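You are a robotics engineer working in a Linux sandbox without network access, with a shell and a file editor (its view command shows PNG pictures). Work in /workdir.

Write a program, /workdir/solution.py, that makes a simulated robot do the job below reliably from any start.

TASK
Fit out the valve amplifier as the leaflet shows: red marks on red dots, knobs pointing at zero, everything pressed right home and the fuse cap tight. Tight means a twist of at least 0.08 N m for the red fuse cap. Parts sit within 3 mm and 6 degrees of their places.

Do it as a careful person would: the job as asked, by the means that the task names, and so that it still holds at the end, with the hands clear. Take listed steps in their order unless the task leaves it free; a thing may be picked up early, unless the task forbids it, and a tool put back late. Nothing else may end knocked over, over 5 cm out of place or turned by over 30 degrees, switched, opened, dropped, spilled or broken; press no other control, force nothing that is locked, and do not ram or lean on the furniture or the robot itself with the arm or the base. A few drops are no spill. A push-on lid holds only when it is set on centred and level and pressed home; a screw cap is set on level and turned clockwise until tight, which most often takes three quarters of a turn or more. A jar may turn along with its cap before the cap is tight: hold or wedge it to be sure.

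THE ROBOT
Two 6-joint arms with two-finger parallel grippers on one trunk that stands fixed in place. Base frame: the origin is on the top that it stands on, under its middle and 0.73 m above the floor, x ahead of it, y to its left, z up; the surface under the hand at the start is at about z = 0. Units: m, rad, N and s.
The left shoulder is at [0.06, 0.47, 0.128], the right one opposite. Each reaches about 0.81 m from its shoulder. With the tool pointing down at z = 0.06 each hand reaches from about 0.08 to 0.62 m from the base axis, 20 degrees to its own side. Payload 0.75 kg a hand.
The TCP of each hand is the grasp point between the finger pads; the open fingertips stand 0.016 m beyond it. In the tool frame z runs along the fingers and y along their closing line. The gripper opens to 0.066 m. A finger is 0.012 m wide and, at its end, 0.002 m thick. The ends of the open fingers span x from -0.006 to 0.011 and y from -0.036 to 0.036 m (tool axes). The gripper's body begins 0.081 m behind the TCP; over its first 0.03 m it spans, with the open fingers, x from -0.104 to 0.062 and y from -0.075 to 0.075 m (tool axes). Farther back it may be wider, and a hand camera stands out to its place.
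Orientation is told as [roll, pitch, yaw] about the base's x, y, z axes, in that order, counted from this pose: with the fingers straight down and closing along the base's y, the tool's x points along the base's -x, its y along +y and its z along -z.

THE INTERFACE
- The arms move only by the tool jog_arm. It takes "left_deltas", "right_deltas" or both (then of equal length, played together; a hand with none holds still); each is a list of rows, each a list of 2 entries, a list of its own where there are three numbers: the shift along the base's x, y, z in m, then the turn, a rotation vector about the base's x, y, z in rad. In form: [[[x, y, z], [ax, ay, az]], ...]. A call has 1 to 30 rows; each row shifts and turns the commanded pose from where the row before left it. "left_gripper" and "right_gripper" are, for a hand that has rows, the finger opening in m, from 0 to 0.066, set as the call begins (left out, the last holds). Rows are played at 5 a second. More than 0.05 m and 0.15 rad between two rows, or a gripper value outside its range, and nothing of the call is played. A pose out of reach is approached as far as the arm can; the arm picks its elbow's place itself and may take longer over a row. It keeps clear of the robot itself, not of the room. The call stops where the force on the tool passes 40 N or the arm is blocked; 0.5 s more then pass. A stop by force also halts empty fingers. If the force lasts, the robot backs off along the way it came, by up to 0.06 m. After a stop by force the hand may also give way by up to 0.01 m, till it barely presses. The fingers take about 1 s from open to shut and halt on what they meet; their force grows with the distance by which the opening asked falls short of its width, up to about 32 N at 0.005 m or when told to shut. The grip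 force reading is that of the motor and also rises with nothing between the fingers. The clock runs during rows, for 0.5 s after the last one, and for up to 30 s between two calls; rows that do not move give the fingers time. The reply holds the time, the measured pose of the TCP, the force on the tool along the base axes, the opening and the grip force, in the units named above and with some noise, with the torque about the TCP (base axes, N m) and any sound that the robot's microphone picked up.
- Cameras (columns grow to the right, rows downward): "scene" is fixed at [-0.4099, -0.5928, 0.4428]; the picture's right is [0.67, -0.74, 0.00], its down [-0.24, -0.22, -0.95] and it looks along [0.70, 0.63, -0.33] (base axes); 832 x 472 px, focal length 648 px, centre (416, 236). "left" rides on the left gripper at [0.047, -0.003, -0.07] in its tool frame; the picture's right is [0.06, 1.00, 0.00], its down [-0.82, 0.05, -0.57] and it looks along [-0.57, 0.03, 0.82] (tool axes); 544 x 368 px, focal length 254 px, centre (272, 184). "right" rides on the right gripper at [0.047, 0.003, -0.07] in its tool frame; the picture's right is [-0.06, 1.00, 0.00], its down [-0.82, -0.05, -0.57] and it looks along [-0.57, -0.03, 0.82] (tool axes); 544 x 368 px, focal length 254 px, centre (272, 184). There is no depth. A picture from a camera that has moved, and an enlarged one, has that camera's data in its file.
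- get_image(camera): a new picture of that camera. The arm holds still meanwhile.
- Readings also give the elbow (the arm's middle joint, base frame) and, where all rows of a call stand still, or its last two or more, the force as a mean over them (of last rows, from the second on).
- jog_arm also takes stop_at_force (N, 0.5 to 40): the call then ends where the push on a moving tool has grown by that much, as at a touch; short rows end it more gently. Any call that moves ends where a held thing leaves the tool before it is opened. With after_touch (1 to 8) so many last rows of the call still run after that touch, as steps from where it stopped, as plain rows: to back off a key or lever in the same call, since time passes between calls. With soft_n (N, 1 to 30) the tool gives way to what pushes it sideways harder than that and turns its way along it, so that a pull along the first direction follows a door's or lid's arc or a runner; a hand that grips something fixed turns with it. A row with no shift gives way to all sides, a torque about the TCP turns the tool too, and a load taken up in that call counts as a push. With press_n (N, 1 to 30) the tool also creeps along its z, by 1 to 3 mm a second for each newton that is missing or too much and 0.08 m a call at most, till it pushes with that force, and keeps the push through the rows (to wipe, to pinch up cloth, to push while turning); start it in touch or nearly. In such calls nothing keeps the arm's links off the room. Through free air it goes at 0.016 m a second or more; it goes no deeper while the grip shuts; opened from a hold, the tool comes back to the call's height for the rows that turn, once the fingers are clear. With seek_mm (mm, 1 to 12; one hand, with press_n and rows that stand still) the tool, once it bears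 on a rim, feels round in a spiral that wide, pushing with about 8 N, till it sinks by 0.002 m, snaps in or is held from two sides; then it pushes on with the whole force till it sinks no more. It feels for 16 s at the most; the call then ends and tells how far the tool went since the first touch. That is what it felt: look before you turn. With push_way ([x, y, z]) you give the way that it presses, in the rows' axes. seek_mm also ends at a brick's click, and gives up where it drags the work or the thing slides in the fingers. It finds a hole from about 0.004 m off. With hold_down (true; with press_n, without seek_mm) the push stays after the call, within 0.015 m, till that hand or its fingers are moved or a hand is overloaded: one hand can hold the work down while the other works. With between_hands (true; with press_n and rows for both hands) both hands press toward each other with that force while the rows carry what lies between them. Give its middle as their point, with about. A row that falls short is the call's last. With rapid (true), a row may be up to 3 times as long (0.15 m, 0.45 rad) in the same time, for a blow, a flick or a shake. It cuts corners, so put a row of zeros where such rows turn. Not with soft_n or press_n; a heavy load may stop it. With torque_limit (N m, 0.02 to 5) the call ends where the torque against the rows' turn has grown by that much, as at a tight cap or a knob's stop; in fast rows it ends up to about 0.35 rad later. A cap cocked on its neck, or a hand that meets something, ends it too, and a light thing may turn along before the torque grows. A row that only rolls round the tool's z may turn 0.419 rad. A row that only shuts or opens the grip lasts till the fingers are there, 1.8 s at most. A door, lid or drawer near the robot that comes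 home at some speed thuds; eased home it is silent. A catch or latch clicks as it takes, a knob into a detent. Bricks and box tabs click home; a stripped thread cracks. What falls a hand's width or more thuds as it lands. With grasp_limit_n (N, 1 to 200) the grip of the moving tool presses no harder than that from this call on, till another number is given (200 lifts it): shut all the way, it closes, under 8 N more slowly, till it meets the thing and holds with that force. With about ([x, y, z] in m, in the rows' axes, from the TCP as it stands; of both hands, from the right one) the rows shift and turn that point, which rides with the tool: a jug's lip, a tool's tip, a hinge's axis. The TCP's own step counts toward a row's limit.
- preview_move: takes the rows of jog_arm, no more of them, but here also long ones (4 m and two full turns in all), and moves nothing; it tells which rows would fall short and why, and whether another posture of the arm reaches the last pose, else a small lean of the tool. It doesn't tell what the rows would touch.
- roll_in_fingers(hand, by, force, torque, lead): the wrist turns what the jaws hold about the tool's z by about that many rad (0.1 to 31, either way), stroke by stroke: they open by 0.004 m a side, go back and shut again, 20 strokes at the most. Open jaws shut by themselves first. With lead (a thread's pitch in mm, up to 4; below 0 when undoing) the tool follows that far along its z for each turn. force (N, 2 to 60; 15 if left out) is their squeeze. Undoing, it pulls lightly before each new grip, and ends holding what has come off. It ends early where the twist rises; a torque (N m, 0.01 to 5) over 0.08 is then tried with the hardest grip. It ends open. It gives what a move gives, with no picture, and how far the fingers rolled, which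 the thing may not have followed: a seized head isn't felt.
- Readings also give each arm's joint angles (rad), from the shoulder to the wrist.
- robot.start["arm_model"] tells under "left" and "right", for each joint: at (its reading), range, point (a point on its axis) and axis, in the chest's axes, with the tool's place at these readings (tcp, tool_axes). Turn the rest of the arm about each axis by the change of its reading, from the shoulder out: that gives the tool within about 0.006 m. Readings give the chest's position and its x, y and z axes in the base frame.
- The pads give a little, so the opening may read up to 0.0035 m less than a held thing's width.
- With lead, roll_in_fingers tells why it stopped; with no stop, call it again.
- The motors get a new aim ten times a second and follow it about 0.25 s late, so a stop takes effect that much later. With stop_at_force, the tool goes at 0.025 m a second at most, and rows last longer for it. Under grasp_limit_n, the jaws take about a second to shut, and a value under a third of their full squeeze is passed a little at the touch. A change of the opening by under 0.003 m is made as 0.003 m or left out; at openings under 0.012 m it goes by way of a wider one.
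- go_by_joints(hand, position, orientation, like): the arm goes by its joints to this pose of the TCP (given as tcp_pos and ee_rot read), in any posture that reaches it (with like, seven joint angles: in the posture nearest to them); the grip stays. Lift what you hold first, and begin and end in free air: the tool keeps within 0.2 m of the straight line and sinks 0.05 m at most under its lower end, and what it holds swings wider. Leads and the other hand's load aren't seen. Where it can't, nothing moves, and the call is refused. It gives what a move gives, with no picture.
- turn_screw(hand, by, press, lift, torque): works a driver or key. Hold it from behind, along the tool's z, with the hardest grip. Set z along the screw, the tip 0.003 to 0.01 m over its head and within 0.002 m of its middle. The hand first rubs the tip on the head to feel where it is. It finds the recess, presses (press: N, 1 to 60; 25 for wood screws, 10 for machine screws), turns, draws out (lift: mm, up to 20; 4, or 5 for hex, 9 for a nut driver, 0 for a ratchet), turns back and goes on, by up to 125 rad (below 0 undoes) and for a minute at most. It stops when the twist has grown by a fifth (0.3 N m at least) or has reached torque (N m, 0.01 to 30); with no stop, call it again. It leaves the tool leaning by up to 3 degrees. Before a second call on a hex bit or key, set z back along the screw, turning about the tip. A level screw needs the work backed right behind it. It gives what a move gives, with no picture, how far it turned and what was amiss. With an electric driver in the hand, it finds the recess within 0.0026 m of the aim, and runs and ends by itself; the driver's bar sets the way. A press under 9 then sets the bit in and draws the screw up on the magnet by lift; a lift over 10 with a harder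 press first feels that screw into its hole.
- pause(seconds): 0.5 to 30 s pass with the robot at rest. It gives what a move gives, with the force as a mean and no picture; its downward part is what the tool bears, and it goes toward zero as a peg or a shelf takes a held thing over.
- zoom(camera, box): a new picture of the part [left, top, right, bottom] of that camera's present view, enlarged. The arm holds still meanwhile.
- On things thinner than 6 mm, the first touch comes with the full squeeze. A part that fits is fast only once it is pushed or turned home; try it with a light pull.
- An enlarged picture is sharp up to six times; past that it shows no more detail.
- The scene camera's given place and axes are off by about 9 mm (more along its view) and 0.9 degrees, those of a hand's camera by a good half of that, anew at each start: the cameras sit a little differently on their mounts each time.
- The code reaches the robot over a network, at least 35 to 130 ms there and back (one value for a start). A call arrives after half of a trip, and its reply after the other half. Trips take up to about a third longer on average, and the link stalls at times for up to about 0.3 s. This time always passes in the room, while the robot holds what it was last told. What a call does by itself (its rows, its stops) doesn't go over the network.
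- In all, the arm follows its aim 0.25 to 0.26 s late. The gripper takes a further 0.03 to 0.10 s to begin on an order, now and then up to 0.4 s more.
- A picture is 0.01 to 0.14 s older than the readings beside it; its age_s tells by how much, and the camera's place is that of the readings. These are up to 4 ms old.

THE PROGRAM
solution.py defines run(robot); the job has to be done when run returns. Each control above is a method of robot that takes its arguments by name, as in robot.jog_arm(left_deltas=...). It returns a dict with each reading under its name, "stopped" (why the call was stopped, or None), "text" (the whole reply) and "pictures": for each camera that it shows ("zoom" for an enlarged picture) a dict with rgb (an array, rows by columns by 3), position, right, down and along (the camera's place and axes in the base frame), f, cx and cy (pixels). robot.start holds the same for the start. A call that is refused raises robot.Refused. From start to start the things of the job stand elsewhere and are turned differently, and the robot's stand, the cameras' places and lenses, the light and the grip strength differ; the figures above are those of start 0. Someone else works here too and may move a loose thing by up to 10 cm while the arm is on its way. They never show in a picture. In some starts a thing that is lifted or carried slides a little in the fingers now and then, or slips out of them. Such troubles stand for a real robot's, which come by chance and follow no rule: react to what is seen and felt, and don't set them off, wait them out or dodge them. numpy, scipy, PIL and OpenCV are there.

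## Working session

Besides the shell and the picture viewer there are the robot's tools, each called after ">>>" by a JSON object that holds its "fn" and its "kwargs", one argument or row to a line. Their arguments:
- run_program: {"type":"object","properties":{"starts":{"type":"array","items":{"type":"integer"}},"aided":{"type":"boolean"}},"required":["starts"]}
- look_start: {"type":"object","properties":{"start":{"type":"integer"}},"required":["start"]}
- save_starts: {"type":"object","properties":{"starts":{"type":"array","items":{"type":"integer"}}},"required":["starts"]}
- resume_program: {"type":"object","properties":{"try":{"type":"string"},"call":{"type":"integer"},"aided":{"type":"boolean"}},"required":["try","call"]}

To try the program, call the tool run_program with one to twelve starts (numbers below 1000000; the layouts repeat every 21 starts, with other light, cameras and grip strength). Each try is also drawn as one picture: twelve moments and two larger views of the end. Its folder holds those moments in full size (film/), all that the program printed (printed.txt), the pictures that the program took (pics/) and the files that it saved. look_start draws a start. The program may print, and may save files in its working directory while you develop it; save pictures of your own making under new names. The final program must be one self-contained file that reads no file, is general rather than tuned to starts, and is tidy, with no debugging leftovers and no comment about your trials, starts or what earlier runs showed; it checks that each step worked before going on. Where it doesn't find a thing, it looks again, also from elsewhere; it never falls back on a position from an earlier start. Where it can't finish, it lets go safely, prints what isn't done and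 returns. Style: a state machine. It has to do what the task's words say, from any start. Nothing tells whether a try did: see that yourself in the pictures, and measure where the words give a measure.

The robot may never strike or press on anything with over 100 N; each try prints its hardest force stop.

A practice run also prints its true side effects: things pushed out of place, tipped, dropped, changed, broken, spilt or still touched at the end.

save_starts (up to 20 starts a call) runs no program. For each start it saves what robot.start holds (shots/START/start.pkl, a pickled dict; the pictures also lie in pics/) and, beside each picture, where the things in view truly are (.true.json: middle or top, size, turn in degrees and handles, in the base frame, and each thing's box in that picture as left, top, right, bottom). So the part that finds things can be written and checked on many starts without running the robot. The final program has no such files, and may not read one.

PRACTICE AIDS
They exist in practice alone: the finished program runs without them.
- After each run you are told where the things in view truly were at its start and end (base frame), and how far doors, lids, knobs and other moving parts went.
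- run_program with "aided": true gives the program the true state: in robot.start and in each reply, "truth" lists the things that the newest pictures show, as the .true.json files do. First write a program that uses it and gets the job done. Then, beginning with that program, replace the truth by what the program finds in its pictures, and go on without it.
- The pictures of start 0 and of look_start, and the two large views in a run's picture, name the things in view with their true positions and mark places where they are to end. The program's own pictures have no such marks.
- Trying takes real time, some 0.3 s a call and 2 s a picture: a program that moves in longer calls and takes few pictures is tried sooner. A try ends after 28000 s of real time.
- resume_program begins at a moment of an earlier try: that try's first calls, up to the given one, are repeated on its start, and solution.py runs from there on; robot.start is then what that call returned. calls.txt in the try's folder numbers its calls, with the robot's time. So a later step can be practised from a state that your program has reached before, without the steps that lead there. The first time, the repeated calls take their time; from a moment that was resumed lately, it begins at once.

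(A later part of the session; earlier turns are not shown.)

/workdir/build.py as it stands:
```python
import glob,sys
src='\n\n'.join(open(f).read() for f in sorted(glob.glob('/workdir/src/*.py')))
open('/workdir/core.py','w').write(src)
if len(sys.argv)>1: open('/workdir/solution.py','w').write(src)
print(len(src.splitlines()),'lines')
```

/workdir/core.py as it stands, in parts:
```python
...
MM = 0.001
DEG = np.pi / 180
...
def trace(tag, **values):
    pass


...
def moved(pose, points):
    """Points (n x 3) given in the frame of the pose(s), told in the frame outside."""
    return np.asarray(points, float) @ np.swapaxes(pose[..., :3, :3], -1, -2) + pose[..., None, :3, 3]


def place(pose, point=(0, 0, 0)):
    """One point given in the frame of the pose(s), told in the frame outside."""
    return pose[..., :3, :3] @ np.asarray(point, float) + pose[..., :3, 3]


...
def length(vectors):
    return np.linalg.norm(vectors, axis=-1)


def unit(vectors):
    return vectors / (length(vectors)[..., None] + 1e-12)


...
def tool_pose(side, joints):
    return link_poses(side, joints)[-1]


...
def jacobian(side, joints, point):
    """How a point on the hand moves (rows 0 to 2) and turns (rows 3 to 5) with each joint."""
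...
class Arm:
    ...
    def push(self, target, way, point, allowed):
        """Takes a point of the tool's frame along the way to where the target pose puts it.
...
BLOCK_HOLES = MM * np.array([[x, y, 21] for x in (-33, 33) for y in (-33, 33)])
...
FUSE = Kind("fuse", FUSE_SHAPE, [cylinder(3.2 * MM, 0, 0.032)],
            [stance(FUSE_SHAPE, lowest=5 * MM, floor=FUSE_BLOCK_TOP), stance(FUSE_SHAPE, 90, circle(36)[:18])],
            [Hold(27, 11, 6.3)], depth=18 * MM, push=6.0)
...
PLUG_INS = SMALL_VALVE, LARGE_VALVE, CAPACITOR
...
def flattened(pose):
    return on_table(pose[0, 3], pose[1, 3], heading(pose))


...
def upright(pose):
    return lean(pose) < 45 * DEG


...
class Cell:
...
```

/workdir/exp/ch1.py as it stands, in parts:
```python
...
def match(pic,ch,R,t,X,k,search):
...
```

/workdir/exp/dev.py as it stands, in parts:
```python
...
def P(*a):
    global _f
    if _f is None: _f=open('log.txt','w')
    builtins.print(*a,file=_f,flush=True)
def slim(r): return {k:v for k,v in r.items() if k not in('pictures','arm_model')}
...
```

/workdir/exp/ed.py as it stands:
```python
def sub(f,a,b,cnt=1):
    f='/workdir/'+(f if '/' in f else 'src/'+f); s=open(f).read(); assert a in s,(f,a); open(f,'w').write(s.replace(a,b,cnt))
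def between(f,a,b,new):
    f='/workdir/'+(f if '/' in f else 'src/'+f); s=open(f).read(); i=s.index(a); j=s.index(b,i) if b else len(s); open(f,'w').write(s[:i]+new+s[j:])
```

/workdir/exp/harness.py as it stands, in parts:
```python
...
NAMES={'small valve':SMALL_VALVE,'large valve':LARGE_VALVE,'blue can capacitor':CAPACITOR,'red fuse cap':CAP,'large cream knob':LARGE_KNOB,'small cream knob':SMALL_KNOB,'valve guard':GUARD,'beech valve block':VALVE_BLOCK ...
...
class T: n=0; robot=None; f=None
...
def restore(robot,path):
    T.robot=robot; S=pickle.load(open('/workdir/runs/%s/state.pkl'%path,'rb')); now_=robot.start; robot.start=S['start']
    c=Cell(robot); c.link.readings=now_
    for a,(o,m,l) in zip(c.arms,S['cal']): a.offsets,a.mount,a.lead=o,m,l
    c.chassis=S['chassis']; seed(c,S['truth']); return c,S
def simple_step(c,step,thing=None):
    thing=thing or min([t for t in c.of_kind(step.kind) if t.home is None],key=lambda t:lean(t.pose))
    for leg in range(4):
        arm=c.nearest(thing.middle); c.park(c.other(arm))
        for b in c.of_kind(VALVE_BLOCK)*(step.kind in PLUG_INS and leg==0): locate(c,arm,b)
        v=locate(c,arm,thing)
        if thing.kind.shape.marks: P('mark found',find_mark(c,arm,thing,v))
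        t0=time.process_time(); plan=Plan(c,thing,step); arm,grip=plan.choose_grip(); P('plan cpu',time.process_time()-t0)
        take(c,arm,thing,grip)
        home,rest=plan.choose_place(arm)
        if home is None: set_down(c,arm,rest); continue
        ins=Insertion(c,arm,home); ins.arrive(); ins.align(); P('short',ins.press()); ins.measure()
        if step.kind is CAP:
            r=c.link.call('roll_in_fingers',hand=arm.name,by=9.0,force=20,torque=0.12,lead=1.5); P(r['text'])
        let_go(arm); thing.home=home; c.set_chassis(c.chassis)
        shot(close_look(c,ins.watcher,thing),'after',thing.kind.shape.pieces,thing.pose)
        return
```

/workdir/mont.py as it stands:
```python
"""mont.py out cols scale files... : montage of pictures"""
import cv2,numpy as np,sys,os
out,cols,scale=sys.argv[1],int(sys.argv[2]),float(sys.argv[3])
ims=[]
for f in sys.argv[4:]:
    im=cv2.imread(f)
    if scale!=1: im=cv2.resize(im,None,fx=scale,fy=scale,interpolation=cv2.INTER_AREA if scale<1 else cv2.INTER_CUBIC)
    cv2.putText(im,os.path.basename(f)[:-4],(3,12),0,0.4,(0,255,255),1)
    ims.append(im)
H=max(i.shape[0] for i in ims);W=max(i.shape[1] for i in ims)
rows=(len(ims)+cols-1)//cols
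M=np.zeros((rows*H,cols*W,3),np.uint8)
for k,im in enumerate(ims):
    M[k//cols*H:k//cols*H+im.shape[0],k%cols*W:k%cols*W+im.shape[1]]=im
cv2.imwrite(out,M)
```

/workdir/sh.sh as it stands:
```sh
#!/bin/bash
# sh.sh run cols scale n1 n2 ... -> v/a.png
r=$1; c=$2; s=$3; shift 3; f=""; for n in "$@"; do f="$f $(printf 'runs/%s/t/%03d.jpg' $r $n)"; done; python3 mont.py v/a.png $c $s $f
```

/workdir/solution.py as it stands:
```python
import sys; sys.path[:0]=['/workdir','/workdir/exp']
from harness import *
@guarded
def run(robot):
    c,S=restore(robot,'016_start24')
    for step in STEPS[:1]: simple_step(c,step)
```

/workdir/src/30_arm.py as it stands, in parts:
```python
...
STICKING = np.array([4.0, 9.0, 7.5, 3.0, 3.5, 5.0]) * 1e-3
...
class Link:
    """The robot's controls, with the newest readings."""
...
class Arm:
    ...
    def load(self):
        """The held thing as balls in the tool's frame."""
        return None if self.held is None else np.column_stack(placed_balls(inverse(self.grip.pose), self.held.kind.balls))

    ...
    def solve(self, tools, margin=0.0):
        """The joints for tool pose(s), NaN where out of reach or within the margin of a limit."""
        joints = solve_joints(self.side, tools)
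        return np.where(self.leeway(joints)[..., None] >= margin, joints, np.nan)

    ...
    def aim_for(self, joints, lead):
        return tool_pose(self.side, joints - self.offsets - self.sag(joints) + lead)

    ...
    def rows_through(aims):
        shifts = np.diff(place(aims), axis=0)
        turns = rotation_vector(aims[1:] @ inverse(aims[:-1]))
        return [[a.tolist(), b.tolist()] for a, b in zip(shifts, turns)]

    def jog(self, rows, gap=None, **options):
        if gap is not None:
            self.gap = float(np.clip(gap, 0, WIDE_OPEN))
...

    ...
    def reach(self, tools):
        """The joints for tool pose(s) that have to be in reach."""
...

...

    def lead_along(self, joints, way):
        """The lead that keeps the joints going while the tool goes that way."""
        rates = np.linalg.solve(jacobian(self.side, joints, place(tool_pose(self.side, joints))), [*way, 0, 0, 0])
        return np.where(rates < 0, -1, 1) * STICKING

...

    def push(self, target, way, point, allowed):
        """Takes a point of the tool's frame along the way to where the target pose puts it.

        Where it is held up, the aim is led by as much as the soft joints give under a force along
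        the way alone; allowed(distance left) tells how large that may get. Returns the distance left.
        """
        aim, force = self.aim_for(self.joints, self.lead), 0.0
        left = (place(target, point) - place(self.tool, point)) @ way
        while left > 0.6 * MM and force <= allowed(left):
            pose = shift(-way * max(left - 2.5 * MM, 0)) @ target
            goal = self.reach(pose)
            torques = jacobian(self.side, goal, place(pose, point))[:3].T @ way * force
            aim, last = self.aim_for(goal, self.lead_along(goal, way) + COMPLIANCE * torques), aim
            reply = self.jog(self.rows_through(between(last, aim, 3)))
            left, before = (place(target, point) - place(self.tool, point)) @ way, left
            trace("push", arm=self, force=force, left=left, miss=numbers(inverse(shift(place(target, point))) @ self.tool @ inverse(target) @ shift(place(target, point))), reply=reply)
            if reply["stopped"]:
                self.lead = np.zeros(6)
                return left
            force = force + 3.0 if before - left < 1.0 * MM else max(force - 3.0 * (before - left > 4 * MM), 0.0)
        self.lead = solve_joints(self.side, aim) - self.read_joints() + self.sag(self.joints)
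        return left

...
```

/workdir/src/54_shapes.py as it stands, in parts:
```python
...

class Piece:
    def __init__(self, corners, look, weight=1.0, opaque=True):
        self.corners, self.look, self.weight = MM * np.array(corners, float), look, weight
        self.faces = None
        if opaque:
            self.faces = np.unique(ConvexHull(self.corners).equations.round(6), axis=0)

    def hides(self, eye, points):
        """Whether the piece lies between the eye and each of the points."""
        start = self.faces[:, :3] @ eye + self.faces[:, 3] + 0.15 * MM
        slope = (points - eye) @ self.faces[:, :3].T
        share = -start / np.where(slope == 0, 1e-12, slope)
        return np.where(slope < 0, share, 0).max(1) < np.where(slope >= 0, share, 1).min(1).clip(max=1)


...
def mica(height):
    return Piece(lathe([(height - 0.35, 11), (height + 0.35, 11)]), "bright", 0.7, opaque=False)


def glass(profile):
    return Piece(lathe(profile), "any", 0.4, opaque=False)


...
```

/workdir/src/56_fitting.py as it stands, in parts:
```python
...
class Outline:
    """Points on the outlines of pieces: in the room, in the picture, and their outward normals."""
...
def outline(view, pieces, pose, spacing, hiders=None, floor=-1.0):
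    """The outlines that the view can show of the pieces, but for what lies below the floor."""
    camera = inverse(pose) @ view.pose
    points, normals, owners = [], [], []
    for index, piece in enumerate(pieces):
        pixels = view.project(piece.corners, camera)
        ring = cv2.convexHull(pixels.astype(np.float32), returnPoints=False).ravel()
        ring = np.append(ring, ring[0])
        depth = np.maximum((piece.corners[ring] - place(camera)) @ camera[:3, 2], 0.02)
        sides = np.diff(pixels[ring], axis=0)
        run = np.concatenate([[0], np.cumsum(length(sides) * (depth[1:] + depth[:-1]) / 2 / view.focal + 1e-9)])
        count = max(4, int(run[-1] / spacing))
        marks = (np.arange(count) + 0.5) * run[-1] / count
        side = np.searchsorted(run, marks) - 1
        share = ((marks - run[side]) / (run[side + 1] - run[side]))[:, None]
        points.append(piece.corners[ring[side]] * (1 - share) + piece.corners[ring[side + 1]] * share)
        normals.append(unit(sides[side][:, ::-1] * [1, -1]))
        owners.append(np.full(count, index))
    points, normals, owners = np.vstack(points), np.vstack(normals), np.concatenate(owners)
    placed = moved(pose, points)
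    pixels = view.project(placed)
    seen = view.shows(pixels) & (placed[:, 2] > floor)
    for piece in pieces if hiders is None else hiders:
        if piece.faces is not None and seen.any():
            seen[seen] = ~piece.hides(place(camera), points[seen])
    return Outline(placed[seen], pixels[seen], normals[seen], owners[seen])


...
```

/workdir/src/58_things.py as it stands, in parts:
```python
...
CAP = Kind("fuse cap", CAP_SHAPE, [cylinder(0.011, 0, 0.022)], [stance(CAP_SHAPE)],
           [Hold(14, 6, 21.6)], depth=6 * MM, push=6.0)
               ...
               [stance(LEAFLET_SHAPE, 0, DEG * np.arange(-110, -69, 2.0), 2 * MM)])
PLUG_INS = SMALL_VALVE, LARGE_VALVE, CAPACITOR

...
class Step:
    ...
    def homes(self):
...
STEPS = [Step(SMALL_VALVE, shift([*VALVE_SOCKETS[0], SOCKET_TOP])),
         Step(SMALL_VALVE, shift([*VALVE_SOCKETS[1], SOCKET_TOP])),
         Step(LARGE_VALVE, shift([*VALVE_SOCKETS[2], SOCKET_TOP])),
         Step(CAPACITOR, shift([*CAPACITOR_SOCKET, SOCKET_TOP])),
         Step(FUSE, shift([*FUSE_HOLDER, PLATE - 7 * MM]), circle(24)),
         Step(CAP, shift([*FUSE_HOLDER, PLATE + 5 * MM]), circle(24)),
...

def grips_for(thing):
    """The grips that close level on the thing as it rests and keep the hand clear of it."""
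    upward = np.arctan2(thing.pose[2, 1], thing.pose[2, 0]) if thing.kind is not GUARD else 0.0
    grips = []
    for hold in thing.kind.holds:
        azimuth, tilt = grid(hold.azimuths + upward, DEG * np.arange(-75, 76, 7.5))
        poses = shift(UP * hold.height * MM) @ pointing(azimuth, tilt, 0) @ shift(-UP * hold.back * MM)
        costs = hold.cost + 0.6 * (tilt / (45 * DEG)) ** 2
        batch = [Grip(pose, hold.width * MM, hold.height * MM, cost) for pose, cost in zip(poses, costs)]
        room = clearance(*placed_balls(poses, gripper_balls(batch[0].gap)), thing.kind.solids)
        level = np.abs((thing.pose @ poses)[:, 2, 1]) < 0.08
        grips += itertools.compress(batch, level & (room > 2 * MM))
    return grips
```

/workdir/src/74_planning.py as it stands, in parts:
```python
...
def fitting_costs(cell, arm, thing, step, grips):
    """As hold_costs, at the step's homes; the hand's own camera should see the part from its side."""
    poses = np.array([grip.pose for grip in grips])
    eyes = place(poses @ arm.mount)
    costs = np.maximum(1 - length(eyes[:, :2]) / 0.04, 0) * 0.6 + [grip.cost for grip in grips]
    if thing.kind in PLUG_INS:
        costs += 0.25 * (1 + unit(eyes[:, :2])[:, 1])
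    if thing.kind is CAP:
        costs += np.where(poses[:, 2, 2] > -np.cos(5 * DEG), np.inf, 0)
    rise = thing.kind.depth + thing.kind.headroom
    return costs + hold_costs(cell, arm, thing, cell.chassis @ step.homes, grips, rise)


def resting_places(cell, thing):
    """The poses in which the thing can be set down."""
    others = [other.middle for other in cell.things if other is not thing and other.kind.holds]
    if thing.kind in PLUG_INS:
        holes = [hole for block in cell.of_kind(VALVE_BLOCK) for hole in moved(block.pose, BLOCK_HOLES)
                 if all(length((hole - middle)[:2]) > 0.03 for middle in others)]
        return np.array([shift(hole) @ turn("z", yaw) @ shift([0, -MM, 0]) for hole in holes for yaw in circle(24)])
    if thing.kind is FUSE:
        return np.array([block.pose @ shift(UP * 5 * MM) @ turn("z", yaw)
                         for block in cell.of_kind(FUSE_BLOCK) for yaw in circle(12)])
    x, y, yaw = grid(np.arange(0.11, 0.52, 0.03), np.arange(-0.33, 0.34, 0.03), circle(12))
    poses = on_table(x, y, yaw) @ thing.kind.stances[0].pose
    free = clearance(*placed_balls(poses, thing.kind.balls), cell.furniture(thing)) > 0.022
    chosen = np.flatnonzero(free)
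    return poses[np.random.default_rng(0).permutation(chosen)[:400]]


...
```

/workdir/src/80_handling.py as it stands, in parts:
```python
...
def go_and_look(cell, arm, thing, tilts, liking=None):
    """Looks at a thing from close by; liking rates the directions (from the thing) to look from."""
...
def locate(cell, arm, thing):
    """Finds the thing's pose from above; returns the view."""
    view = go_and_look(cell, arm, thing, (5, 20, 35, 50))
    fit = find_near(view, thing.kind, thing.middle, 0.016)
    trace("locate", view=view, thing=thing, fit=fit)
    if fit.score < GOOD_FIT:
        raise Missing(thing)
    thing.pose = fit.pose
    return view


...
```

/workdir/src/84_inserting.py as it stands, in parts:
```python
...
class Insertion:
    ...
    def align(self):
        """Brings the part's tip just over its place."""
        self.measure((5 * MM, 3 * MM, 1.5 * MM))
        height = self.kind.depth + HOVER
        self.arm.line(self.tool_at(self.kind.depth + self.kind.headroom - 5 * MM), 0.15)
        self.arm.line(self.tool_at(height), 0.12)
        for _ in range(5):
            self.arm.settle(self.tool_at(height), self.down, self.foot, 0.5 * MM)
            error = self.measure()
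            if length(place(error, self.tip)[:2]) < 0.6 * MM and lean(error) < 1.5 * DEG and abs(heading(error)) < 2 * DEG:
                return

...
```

```bash
cd /workdir && python3 - <<'E'
import sys; sys.path.append('exp')
from ed import *
between('30_arm.py','    def lead_along','    def push','''    def rates(self, joints, way):
        """How fast the joints turn (rad/m) while the tool goes that way."""
        return np.linalg.solve(jacobian(self.side, joints, place(tool_pose(self.side, joints))), [*way, 0, 0, 0])

    def lead_along(self, joints, way):
        """The lead that keeps the joints going while the tool goes that way."""
        return STICKING * np.clip(self.rates(joints, way) / 0.3, -1, 1)

    def settle(self, target, onward, point=(0, 0, 0), tolerance=0.7 * MM, tries=4):
        """Brings a point of the tool's frame to where the target pose puts it.

        Each try backs off a little and comes in again the way that the tool is to go on, so the
        joints stick alike each time and the error that was read can be taken off.
        """
        goal = self.reach(target)
        sweep = np.where(self.rates(goal, onward) < 0, -1, 1) * STICKING * np.array([[-2], [-2], [-0.8], [0.1], [0.7], [1], [1]])
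        for attempt in range(tries):
            miss = place(self.tool, point) - place(target, point)
            miss -= 0.6 * onward * (miss @ onward)
            trace("settle", miss=(miss * 1000).round(1))
            if length(miss) < tolerance and attempt > 0:
                break
            start, aims = self.aim_for(self.joints, self.lead), self.aim_for(goal, sweep)
            self.jog(self.rows_through(np.concatenate([between(start, aims[0], 3)[:-1], aims])))
            self.lead = sweep[-1]

''')
sub('74_planning.py','moved(block.pose, BLOCK_HOLES)','moved(flattened(block.pose), BLOCK_HOLES)')
sub('80_handling.py','''    view = go_and_look(cell, arm, thing, (5, 20, 35, 50))''','''    tall = upright(thing.pose) and thing.kind in (*PLUG_INS, FUSE)
    view = go_and_look(cell, arm, thing, (45, 55) if tall else (5, 20, 35, 50))''')
E
python3 build.py; sed -i 's/STEPS\[:1\]/STEPS[:3]/' solution.py
```

```text
1908 lines
```

>>> {"fn": "resume_program", "kwargs": {
  "try": "016_start24",
  "call": 108
}}

```text
start 24: the program ran to its end; ended at 407 s after 158 calls; force stops 1, the hardest at 40 N; side effects: va small1 is still touched; picture: runs/020_start24/film.png
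truly, at the start (base frame, m): amplifier chassis middle [0.361, 0.006, 0.048], turned -85.0 degrees; small valve middle [0.163, 0.281, 0.015], turned -21.0 degrees; small valve middle [0.219, 0.139, 0.015], turned 9.0 degrees; large valve middle [0.338, 0.237, 0.059], turned -105.0 degrees; blue can capacitor middle [0.433, 0.294, 0.017], turned 26.0 degrees; red fuse cap middle [0.199, -0.287, 0.011], turned 103.0 degrees; large cream knob middle [0.037, 0.081, 0.01], turned 114.0 degrees; small cream knob middle [0.2, 0.023, 0.01], turned 140.0 degrees; valve guard middle [0.34, -0.283, 0.032], turned -70.0 degrees; beech fuse block middle [0.179, -0.133, 0.008], turned -87.0 degrees; beech valve block middle [0.305, 0.27, 0.011], turned -90.0 degrees; leaflet middle [0.582, 0.029, 0.133], turned -91.0 degrees; green dotted key middle [0.365, -0.398, 0.009], turned -89.0 degrees; purple dotted key middle [0.365, -0.452, 0.009], turned -90.0 degrees; black key middle [0.22, -0.445, 0.015], turned -89.0 degrees; orange dotted key middle [0.365, -0.506, 0.009], turned -91.0 degrees
truly, at the end (base frame, m): amplifier chassis middle [0.361, 0.006, 0.048], turned -85.0 degrees; small valve middle [0.377, 0.112, 0.08], turned -85.0 degrees; small valve middle [0.272, 0.302, 0.11], turned 73.0 degrees; large valve middle [0.338, 0.237, 0.059], turned -105.0 degrees; blue can capacitor middle [0.433, 0.294, 0.017], turned 26.0 degrees; red fuse cap middle [0.199, -0.287, 0.011], turned 103.0 degrees; large cream knob middle [0.037, 0.081, 0.01], turned 114.0 degrees; small cream knob middle [0.2, 0.023, 0.01], turned 140.0 degrees; valve guard middle [0.34, -0.283, 0.032], turned -70.0 degrees; beech valve block middle [0.305, 0.27, 0.011], turned -90.0 degrees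; black key middle [0.22, -0.445, 0.015], turned -89.0 degrees; black key middle [0.22, -0.5, 0.015], turned -92.0 degrees; purple dotted key middle [0.365, -0.452, 0.009], turned -90.0 degrees; green dotted key middle [0.365, -0.398, 0.009], turned -89.0 degrees; black key middle [0.22, -0.555, 0.015], turned -86.0 degrees; orange dotted key middle [0.365, -0.506, 0.009], turned -91.0 degrees
EXC core.Setback: no free way for the left arm
```

```bash
cd /workdir && sed -n '10,90p' runs/020_start24/log.txt | cut -c1-150
```

```text
[14|202] closed 27.4 F 33.4 miss [ 0.9  0.2 -0.1  0.1  0.   0.1]
[16|205] held [5] small valve 0.61 d [-0.2 -0.1 -0.2 -0.4 -0.9 -0.6] 
[16|205] place {'cost': 2.951, 'index': np.int64(29)}
[20|213] held [6] small valve 0.42 d [-1.8 -0.2  0.7 -0.9  0.6  0.9] 
[21|215] settle {'miss': array([ 0. ,  0. , -0.2])}
[22|218] settle {'miss': array([ 1.3, -0.9,  0.1])}
[23|220] settle {'miss': array([0.2, 0.2, 0.1])}
[23|220] above rest [ 0.2 -0.1 20.9 -0.  -0.1  0. ]
   push F0 left 23.3 [-0.2 -0.  23.3  4.3  3.3  4.6] [1.3 0.9 1.6]  
   push F0 left 20.9 [-1.1 -0.2 20.9  1.3  6.9  0.1] [ 1.1 -0.4  1.8]  
   push F0 left 18.7 [-1.1 -0.3 18.7  0.3  8.5  0.5] [0.2 0.6 2.2]  
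   push F0 left 16.4 [-1.2 -0.1 16.4  1.4  9.9 -0.1] [ 1.1 -0.6  1.6]  
   push F0 left 14.6 [-1.7  0.  14.6  0.8 12.4 -0.5] [-0.1 -0.4  2.4]  
   push F0 left 12.2 [-1.6  0.1 12.2  1.4 12.5 -0.3] [-1.  -0.9  2.2]  
   push F0 left 10.1 [ 0.3  0.3 10.1  1.3 -1.2  2.5] [ 1.3 -0.9  2.6]  
   push F0 left 7.7 [-0.4  0.3  7.7  1.1  4.3  3.6] [-1.4 -0.3  1.8]  
   push F0 left 6.2 [-0.2  0.3  6.2  1.4  4.3  3.7] [-0.6 -0.4  1.4]  
   push F0 left 5.8 [-0.2  0.1  5.8 -1.   3.3  3.4] [-0.4 -0.3  5.1]  
   push F3 left 5.7 [-0.4 -0.3  5.7 -7.6  4.7  5.1] [-1.3  2.6 10. ]  
   push F6 left 5.6 [ -0.4  -0.6   5.6 -12.4   5.6   4.8] [-0.5  1.  12.5]  
[41|238] locate [7] small valve 0.56 d [  1.1  -0.1   2.3  -0.2   0.1 -75. ] 
[41|238] mark [8] small valve 0.53 d [-0.3 -0.1 -0.2  0.2  0.1 72.9]  mark 0.50 23
mark found True
[41|238] grip left cost 0.01 h36 w28 tilt 0 eye [ 13. -49. 116.]
plan cpu 0.2507368459999999
[44|242] last look [9] small valve 0.33 d [-1.4 -0.2  1.2 -0.6 -0.3 -0. ] 
[46|245] settle {'miss': array([-0.5, -0.5, -0.3])}
[47|247] settle {'miss': array([ 0.5,  0.5, -0.2])}
[48|249] closed 27.4 F 33.3 miss [ 0.4 -0.5  1.2  0.2 -0.2 -0.1]
[50|251] held [10] small valve 0.42 d [ 0.5  0.9 -5.8 -1.2 -0.5  3.3] 
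[50|251] place {'cost': 0.005, 'index': np.int64(-1)}
[54|260] held [11] small valve 0.51 d [-0.1  0.9 -0.1  0.4  0.1 -3.5] 
[59|268] measure [12, 13] small valve 0.54 d [ 0.2 -0.6  2.8  1.3 -0.   0.1]  counts (18, 32) ERR [ 0.4  1.7 33.4  2.2 -0.3 -3.6]
[61|272] settle {'miss': array([ 2.8, -0.6,  0.5])}
[62|274] settle {'miss': array([-1.3, -0.4, -0.9])}
[63|276] settle {'miss': array([0.5, 0.1, 0.3])}
[64|278] settle {'miss': array([-0.7, -0.5,  0.1])}
[67|280] measure [14, 15] small valve 0.46 d [-0.  -0.2  0.2 -0.2  0.2  0.3]  counts (13, 29) ERR [-0.8  0.3  4.7 -0.1  0.2  0.1]
[67|280] settle {'miss': array([0.3, 0.8, 0.3])}
[68|283] settle {'miss': array([-0.6, -0.1,  0.2])}
[69|285] settle {'miss': array([ 0.7, -1. , -0.3])}
[70|287] settle {'miss': array([0.7, 0. , 0.3])}
[73|289] measure [16, 17] small valve 0.47 d [-0.   0.1 -0.1  0.1  0.  -0.2]  counts (12, 29) ERR [-0.7  0.   3.1 -0.   0.  -0.2]
[73|289] settle {'miss': array([-0.1,  0.7, -0.4])}
[74|291] settle {'miss': array([-0.7, -1. ,  0. ])}
[75|294] settle {'miss': array([-0.3, -1. ,  0.2])}
[76|296] settle {'miss': array([ 0.1,  1. , -0.6])}
[79|298] measure [18, 19] small valve 0.46 d [ 0.   0.1 -0.1  0.  -0.  -0.2]  counts (12, 29) ERR [-0.  -0.6  4.1  0.1  0.1 -0.5]
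   push F0 left 18.8 [-0.6  0.3 18.8  7.8  2.6 -5.6] [-1.3  1.4  1.2]  
   push F0 left 16.8 [ 0.3 -0.6 16.8  5.1  0.9 -5.2] [0.4 0.5 2.4]  
   push F0 left 14.7 [ 0.1 -0.3 14.7  5.3  1.  -2.7] [0.7 0.1 2.3]  
   push F0 left 12.8 [-0.1 -0.2 12.8  5.4  0.9 -2.3] [ 1.7 -1.2  4.4]  
   push F0 left 12.3 [ 0.1 -0.2 12.3  5.4  0.9 -2.2] [ 1.  -1.8  6.5]  
   push F3 left 9.5 [ 0.3 -0.1  9.4  2.  -2.1 -1.3] [ 1.1 -1.3  4.9]  
   push F3 left 8.5 [ 0.2  0.1  8.5  2.1 -2.1 -1.1] [ 1.8 -1.6  8.3]  
   push F6 left 7.6 [ 0.1 -0.2  7.6  1.1 -2.5 -2.8] [ 0.9 -0.5 14.5]  
   push F9 left 7.0 [ 0.2 -0.1  7.   3.  -2.  -2.8] [-2.1  2.3 15.6]  
   push F12 left 6.3 [-0.  -0.1  6.3  3.1 -2.  -2.7] [-0.3 -0.4 18.2]  
   push F15 left 2.5 [ 0.3 -0.   2.5  5.6  0.5 -2.1] [ 1.4 -1.3 23.1]  
   push F15 left 2.5 [ 0.4  0.   2.5  4.2 -1.9 -1.9] [ 0.9 -2.4 26.9]  
   push F18 left 2.6 [ 0.4 -0.   2.6  1.7 -0.5 -2. ] [ 1.3 -1.4 32.7]  
   push F21 left 2.6 [ 0.4 -0.   2.6  1.7 -0.5 -2. ] [-1.   0.1 32.7]  
   push F24 left 2.5 [ 0.4  0.1  2.5  1.7 -0.5 -1.9] [-0.2 -1.  37.2]  
   push F27 left 1.8 [ 0.1  0.3  1.8  1.8 -0.5 -1.7] [ 1.4 -1.6 39.9]  
   push F30 left 1.2 [ 0.3  0.1  1.2  0.8 -0.8 -1.6] [ 0.9 -1.9  1.7] stopped in row 2 (left hand): the force on the tool passed its limit at 40 N (th
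short -0.0018210503806411664
[99|316] measure [20, 21] small valve 0.53 d [ 0.1 -0.3  1.7 -0.1 -0.2  0.5]  counts (12, 27) ERR [  0.2  -0.2 -16.    0.   -0.2   0.4]
[108|330] locate [23] valve block 0.70 d [-0.2 -0.5  0.1 -0.4 -0.4 -0.1] 
[111|332] locate [24] small valve 0.62 d [ -1.1   0.7  61.6   0.  173.1  -3.1] 
[111|332] mark [25] small valve 0.53 d [ -0.   -0.4  -0.   -0.    0.1 104. ]  mark 0.64 26
mark found True
[111|332] grip left cost 4.00 h36 w28 tilt 45 eye [ 23. -11. 133.]
plan cpu 0.5935014430000001
[114|336] last look [26] small valve 0.54 d [ 1.4 -0.2  2.6 -0.1 -0.2 -0. ] 
[116|340] settle {'miss': array([ 0.8, -0.4,  0.6])}
[117|342] settle {'miss': array([-0. , -0.2, -0.2])}
[118|344] closed 27.4 F 33.1 miss [-0.2  0.8  1.5 -0.2  0.2  0.3]
[120|347] held [27] small valve 0.36 d [-1.8  1.3  3.   0.9  3.4  0.3] 
[120|347] place {'cost': 2.361, 'index': np.int64(29)}
[124|357] held [28] small valve 0.32 d [ 1.6 -0.5 -6.7 -1.  -3.5  0.2] 
[125|359] settle {'miss': array([-1.1, -1.3, -0.2])}
```

```bash
cd /workdir && sed -n '91,200p' runs/020_start24/log.txt | grep -v settle | cut -c1-130 | head -24;  ./sh.sh 020_start24 4 0.6 9 10 18 19 21 26 27 28
```

```text
[129|368] above rest [ 0.5  0.4 20.  -0.2  0.1 -0.2]
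   push F0 left 21.2 [-1.1 -0.5 21.2  0.5  2.7 -1.2] [ 0.9 -0.4  2.7]  
   push F0 left 18.4 [-0.6 -0.5 18.4  0.3  7.4  2.6] [ 0.1 -0.3  2. ]  
   push F0 left 15.7 [-0.3 -0.1 15.7  0.2  6.   1.5] [-0.2  1.   1.7]  
   push F0 left 13.2 [-0.2 -0.2 13.2  1.7  3.9  4.4] [ 0.8 -0.4  2.3]  
   push F0 left 11.1 [ 0.1 -0.3 11.1  2.2  3.9  4.8] [ 0.9 -0.4  2.4]  
   push F0 left 9.4 [ 0.3 -0.1  9.4  2.6  3.8  5. ] [ 0.4 -0.1  1.6]  
   push F0 left 7.7 [ 0.2 -0.2  7.7  3.   3.8  5.3] [ 0.6 -0.2  1.9]  
   push F0 left 5.3 [0.5 0.2 5.3 3.5 3.7 5.7] [0.6 0.5 2.3]  
   push F0 left 3.2 [ 0.6 -0.2  3.2  2.   4.   4.7] [0.2 0.6 4.7]  
   push F0 left 3.3 [ 0.7 -0.4  3.3 -0.2  2.   6.6] [1.2 0.6 7.1]  
   push F3 left 3.2 [ 0.7 -1.   3.2 -4.6  2.1  6.8] [-1.2  1.7 13. ]  
   push F6 left 2.9 [  0.5  -1.5   2.9 -11.1   6.    8.8] [-1.5  2.5 16.4]  
[147|387] locate [29] small valve 0.56 d [  0.9  -1.1   2.6  -0.3   0.1 -75. ] 
[147|387] mark [30] small valve 0.54 d [-0.3 -0.1 -0.2  0.2  0.2 67.1]  mark 0.46 21
mark found True
[147|387] grip left cost 0.51 h36 w28 tilt 8 eye [ 59. -15. 109.]
plan cpu 0.25748330600000013
[151|395] last look [31] small valve 0.52 d [-1.6  0.1  0.8 -0.5 -0.4 -0. ] 
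[156|404] closed 27.4 F 33.2 miss [-1.1  0.3  0.4  0.2 -0.1  0.6]
[158|407] held [32] small valve 0.39 d [-0.4  0.3 -1.2  0.4  0.2 -1.5] 
[158|407] place {'cost': 0.256, 'index': np.int64(-1)}
Traceback (most recent call last):
  File "/workdir/exp/dev.py", line 31, in run
```

View /workdir/v/a.png

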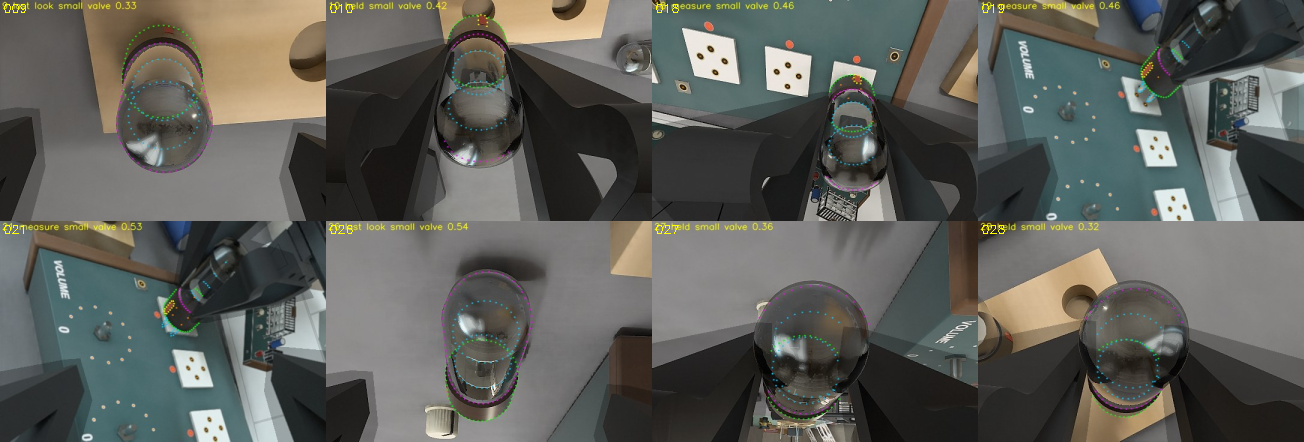

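```bash
cd /workdir && python3 - <<'E'
import sys; sys.path.append('exp')
from ed import *
between('54_shapes.py','class Piece:','    def hides','''class Piece:
    """A solid piece hides all behind it, a glass one only the solid pieces, a flat one nothing."""

    def __init__(self, corners, look, weight=1.0, make="solid"):
        self.corners, self.look, self.weight, self.make = MM * np.array(corners, float), look, weight, make
        if make != "flat":
            self.faces = np.unique(ConvexHull(self.corners).equations.round(6), axis=0)

''')
s=open('src/54_shapes.py').read().replace('"any", 0.4, opaque=False','"any", 0.4, "glass"').replace('opaque=False','make="flat"'); open('src/54_shapes.py','w').write(s)
between('56_fitting.py','    for piece in pieces if hiders is None','    return Outline(','''    solid = np.array([piece.make == "solid" for piece in pieces])[owners]
    for piece in pieces if hiders is None else hiders:
        exposed = seen & solid if piece.make == "glass" else seen
        if piece.make != "flat" and exposed.any():
            seen[exposed] = ~piece.hides(place(camera), points[exposed])
''')
sub('58_things.py','''        costs = hold.cost + 0.6 * (tilt / (45 * DEG)) ** 2
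''','''        costs = hold.cost + 0.6 * (tilt / (45 * DEG)) ** 2
        if thing.kind in PLUG_INS:
            costs += 1.5 * np.maximum(1 - length(place(poses, CAMERA_ON_TOOL)[:, :2]) / 0.06, 0)
''')
sub('58_things.py','''def grips_for(thing):
    """The grips that close level on the thing as it rests and keep the hand clear of it."""''','''def grips_for(thing):
    """The grips that close level on the thing as it rests and keep the hand clear of it.

    A grip costs more if it leans, or if the hand's camera would see a valve only from its end.
    """''')
sub('58_things.py','PLUG_INS = ','CAMERA_ON_TOOL = np.array([0.047, 0.0, -0.07])\nPLUG_INS = ')
between('74_planning.py','    """As hold_costs, at','    if thing.kind is CAP','''    """As hold_costs, at the step's homes. It helps if the hand's own camera sees the red mark."""
    poses = np.array([grip.pose for grip in grips])
    costs = 0.5 * np.array([grip.cost for grip in grips])
    if thing.kind in PLUG_INS:
        costs += 0.25 * (1 + unit(place(poses, CAMERA_ON_TOOL)[:, :2])[:, 1])
''')
sub('30_arm.py','''            trace("settle", miss=(miss * 1000).round(1))
''','')
sub('30_arm.py','''if length(miss) < tolerance and attempt > 0:''','''if length(miss) < tolerance:''')
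sub('84_inserting.py','self.foot, 0.5 * MM)','self.foot, 0.7 * MM)')
sub('84_inserting.py','[:2]) < 0.6 * MM','[:2]) < 1.0 * MM')
E
cat >> exp/harness.py <<'E'
import copyreg
KINDS={k.name:k for k in NAMES.values()}
def kind_named(n): return KINDS[n]
copyreg.pickle(Kind,lambda k:(kind_named,(k.name,)))
def link_from(r): l=Link.__new__(Link); l.readings=r; return l
copyreg.pickle(Link,lambda l:(link_from,(slim(l.readings),)))
def checkpoint(obj,name=None):
    os.makedirs('cp',exist_ok=True); pickle.dump(obj,open('cp/%s.pkl'%(name or len(T.robot.calls)+T.base),'wb'))
T.base=0
def now(): return '[%d|%.0f]'%(len(T.robot.calls)+T.base,T.robot.t)
def resume(robot,run,call):
    T.robot=robot; T.base=call; obj=pickle.load(open('/workdir/runs/%s/cp/%d.pkl'%(run,call),'rb'))
    getattr(obj,'cell',obj).link.robot=robot; return obj
_go=Cell.go
def go(self,arm,goal,*a,**k):
    try: return _go(self,arm,goal,*a,**k)
    except Setback as e: P(now(),'GO FAILED',e,goal); checkpoint((self,arm,goal),'go%d'%len(T.robot.calls)); raise
Cell.go=go
E
sed -i 's/^    for leg in range(4):/    for leg in range(4):\n        checkpoint(c); P(now(),"CHECKPOINT",step.kind.name)/' exp/harness.py
cat > solution.py <<'E'
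import sys; sys.path[:0]=['/workdir','/workdir/exp']
from harness import *
@guarded
def run(robot):
    c,S=restore(robot,'016_start24'); T.base=108
    for step in STEPS: simple_step(c,step)
E
python3 build.py
```

```text
1915 lines
```

>>> {"fn": "resume_program", "kwargs": {
  "try": "016_start24",
  "call": 108
}}

```text
start 24: the program ran to its end; ended at 228 s after 32 calls; force stops 0; side effects: va small0 is still touched; picture: runs/021_start24/film.png
truly, at the start (base frame, m): amplifier chassis middle [0.361, 0.006, 0.048], turned -85.0 degrees; small valve middle [0.163, 0.281, 0.015], turned -21.0 degrees; small valve middle [0.219, 0.139, 0.015], turned 9.0 degrees; large valve middle [0.338, 0.237, 0.059], turned -105.0 degrees; blue can capacitor middle [0.433, 0.294, 0.017], turned 26.0 degrees; red fuse cap middle [0.199, -0.287, 0.011], turned 103.0 degrees; large cream knob middle [0.037, 0.081, 0.01], turned 114.0 degrees; small cream knob middle [0.2, 0.023, 0.01], turned 140.0 degrees; valve guard middle [0.34, -0.283, 0.032], turned -70.0 degrees; beech fuse block middle [0.179, -0.133, 0.008], turned -87.0 degrees; beech valve block middle [0.305, 0.27, 0.011], turned -90.0 degrees; leaflet middle [0.582, 0.029, 0.133], turned -91.0 degrees; green dotted key middle [0.365, -0.398, 0.009], turned -89.0 degrees; purple dotted key middle [0.365, -0.452, 0.009], turned -90.0 degrees; black key middle [0.22, -0.445, 0.015], turned -89.0 degrees; orange dotted key middle [0.365, -0.506, 0.009], turned -91.0 degrees
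truly, at the end (base frame, m): amplifier chassis middle [0.361, 0.006, 0.048], turned -85.0 degrees; ceramic fuse middle [0.179, -0.133, 0.021], turned -87.0 degrees; small valve middle [0.272, 0.304, 0.081], turned 39.0 degrees; small valve middle [0.219, 0.139, 0.015], turned 9.0 degrees; large valve middle [0.338, 0.237, 0.059], turned -105.0 degrees; blue can capacitor middle [0.433, 0.294, 0.017], turned 26.0 degrees; red fuse cap middle [0.199, -0.287, 0.011], turned 103.0 degrees; large cream knob middle [0.037, 0.081, 0.01], turned 114.0 degrees; small cream knob middle [0.2, 0.023, 0.01], turned 140.0 degrees; valve guard middle [0.34, -0.283, 0.032], turned -70.0 degrees; beech valve block middle [0.305, 0.27, 0.011], turned -90.0 degrees; black key middle [0.22, -0.445, 0.015], turned -89.0 degrees; black key middle [0.22, -0.5, 0.015], turned -92.0 degrees; purple dotted key middle [0.365, -0.452, 0.009], turned -90.0 degrees; black key middle [0.22, -0.555, 0.015], turned -86.0 degrees; green dotted key middle [0.365, -0.398, 0.009], turned -89.0 degrees
EXC core.Setback: the small valve met something 5 mm above its resting place
```

```bash
cd /workdir && cat > lg.py <<'E'
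import sys,re
L=open('/workdir/runs/%s/log.txt'%sys.argv[1]).read().splitlines(); a=int(sys.argv[2]) if len(sys.argv)>2 else 0; b=int(sys.argv[3]) if len(sys.argv)>3 else 10**9
o=[];cur=0;push=[]
for l in L:
    m=re.match(r'\[(\d+)\|',l)
    if m: cur=int(m[1])
    if not a<=cur<=b: continue
    m=re.match(r'\s+push F(\d+) left (\S+) \[(.*?)\] \[(.*?)\](.*)',l)
    if m: push.append('%s:%.0f%s'%(m[2],float(m[4].split()[2]),'!'+m[5].strip()[:20] if m[5].strip() else '')); continue
    if push: o.append('   push '+' '.join(push)); push=[]
    if l.startswith(('  ','plan cpu','mark found','Traceback')) and 'File' not in l: continue
    o.append(re.sub(r'\s+',' ',l).replace('[ ','[').replace(' ]',']')[:170])
if push: o.append('   push '+' '.join(push))
print('\n'.join(o))
E
python3 lg.py 021_start24 | tail -42
```

```text
[108|183] CHECKPOINT small valve
[111|186] locate [1] valve block 0.70 d [3.5 3.2 2.6 -0. 0.5 89.8] 
[114|190] locate [2] small valve 0.68 d [1.9 1.4 59.4 -0. 173.4 -2.8] 
[114|190] mark [3] small valve 0.66 d [-0.2 -0.2 0. 0.2 0.4 101.] mark 0.73 26
[114|190] grip left cost 4.74 h36 w28 tilt 68 eye [98. -14. 22.]
[117|194] last look [4] small valve 0.62 d [0.3 -0.2 0.6 -0.3 0.3 -0.] 
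[120|198] closed 27.4 F 33.0 miss [1.1 0.5 0.9 0. -0.1 0.5]
[122|201] held [5] small valve 0.59 d [-3.5 -0.1 0.1 -1.7 -4.3 -1.1] 
[122|201] place {'cost': 3.151, 'index': np.int64(27)}
[126|210] held [6] small valve 0.30 d [-3.4 -0.6 0.4 0.2 2.4 8.2] 
[129|217] above rest [0.2 -0.4 19.7 -0.1 -0.2 0.]
   push 21.3:2 20.0:2 18.7:2 17.2:2 16.6:2 13.2:1 9.8:2 9.2:7 9.2:13
 File "/workdir/exp/dev.py", line 31, in run
 File "solution.py", line 6, in run
 File "/workdir/exp/harness.py", line 69, in simple_step
 File "/workdir/core.py", line 1805, in set_down
core.Setback: the small valve met something 5 mm above its resting place
```

```bash
cd /workdir && ./sh.sh 021_start24 3 0.8 4 5 6
```

```text
(no output)
```

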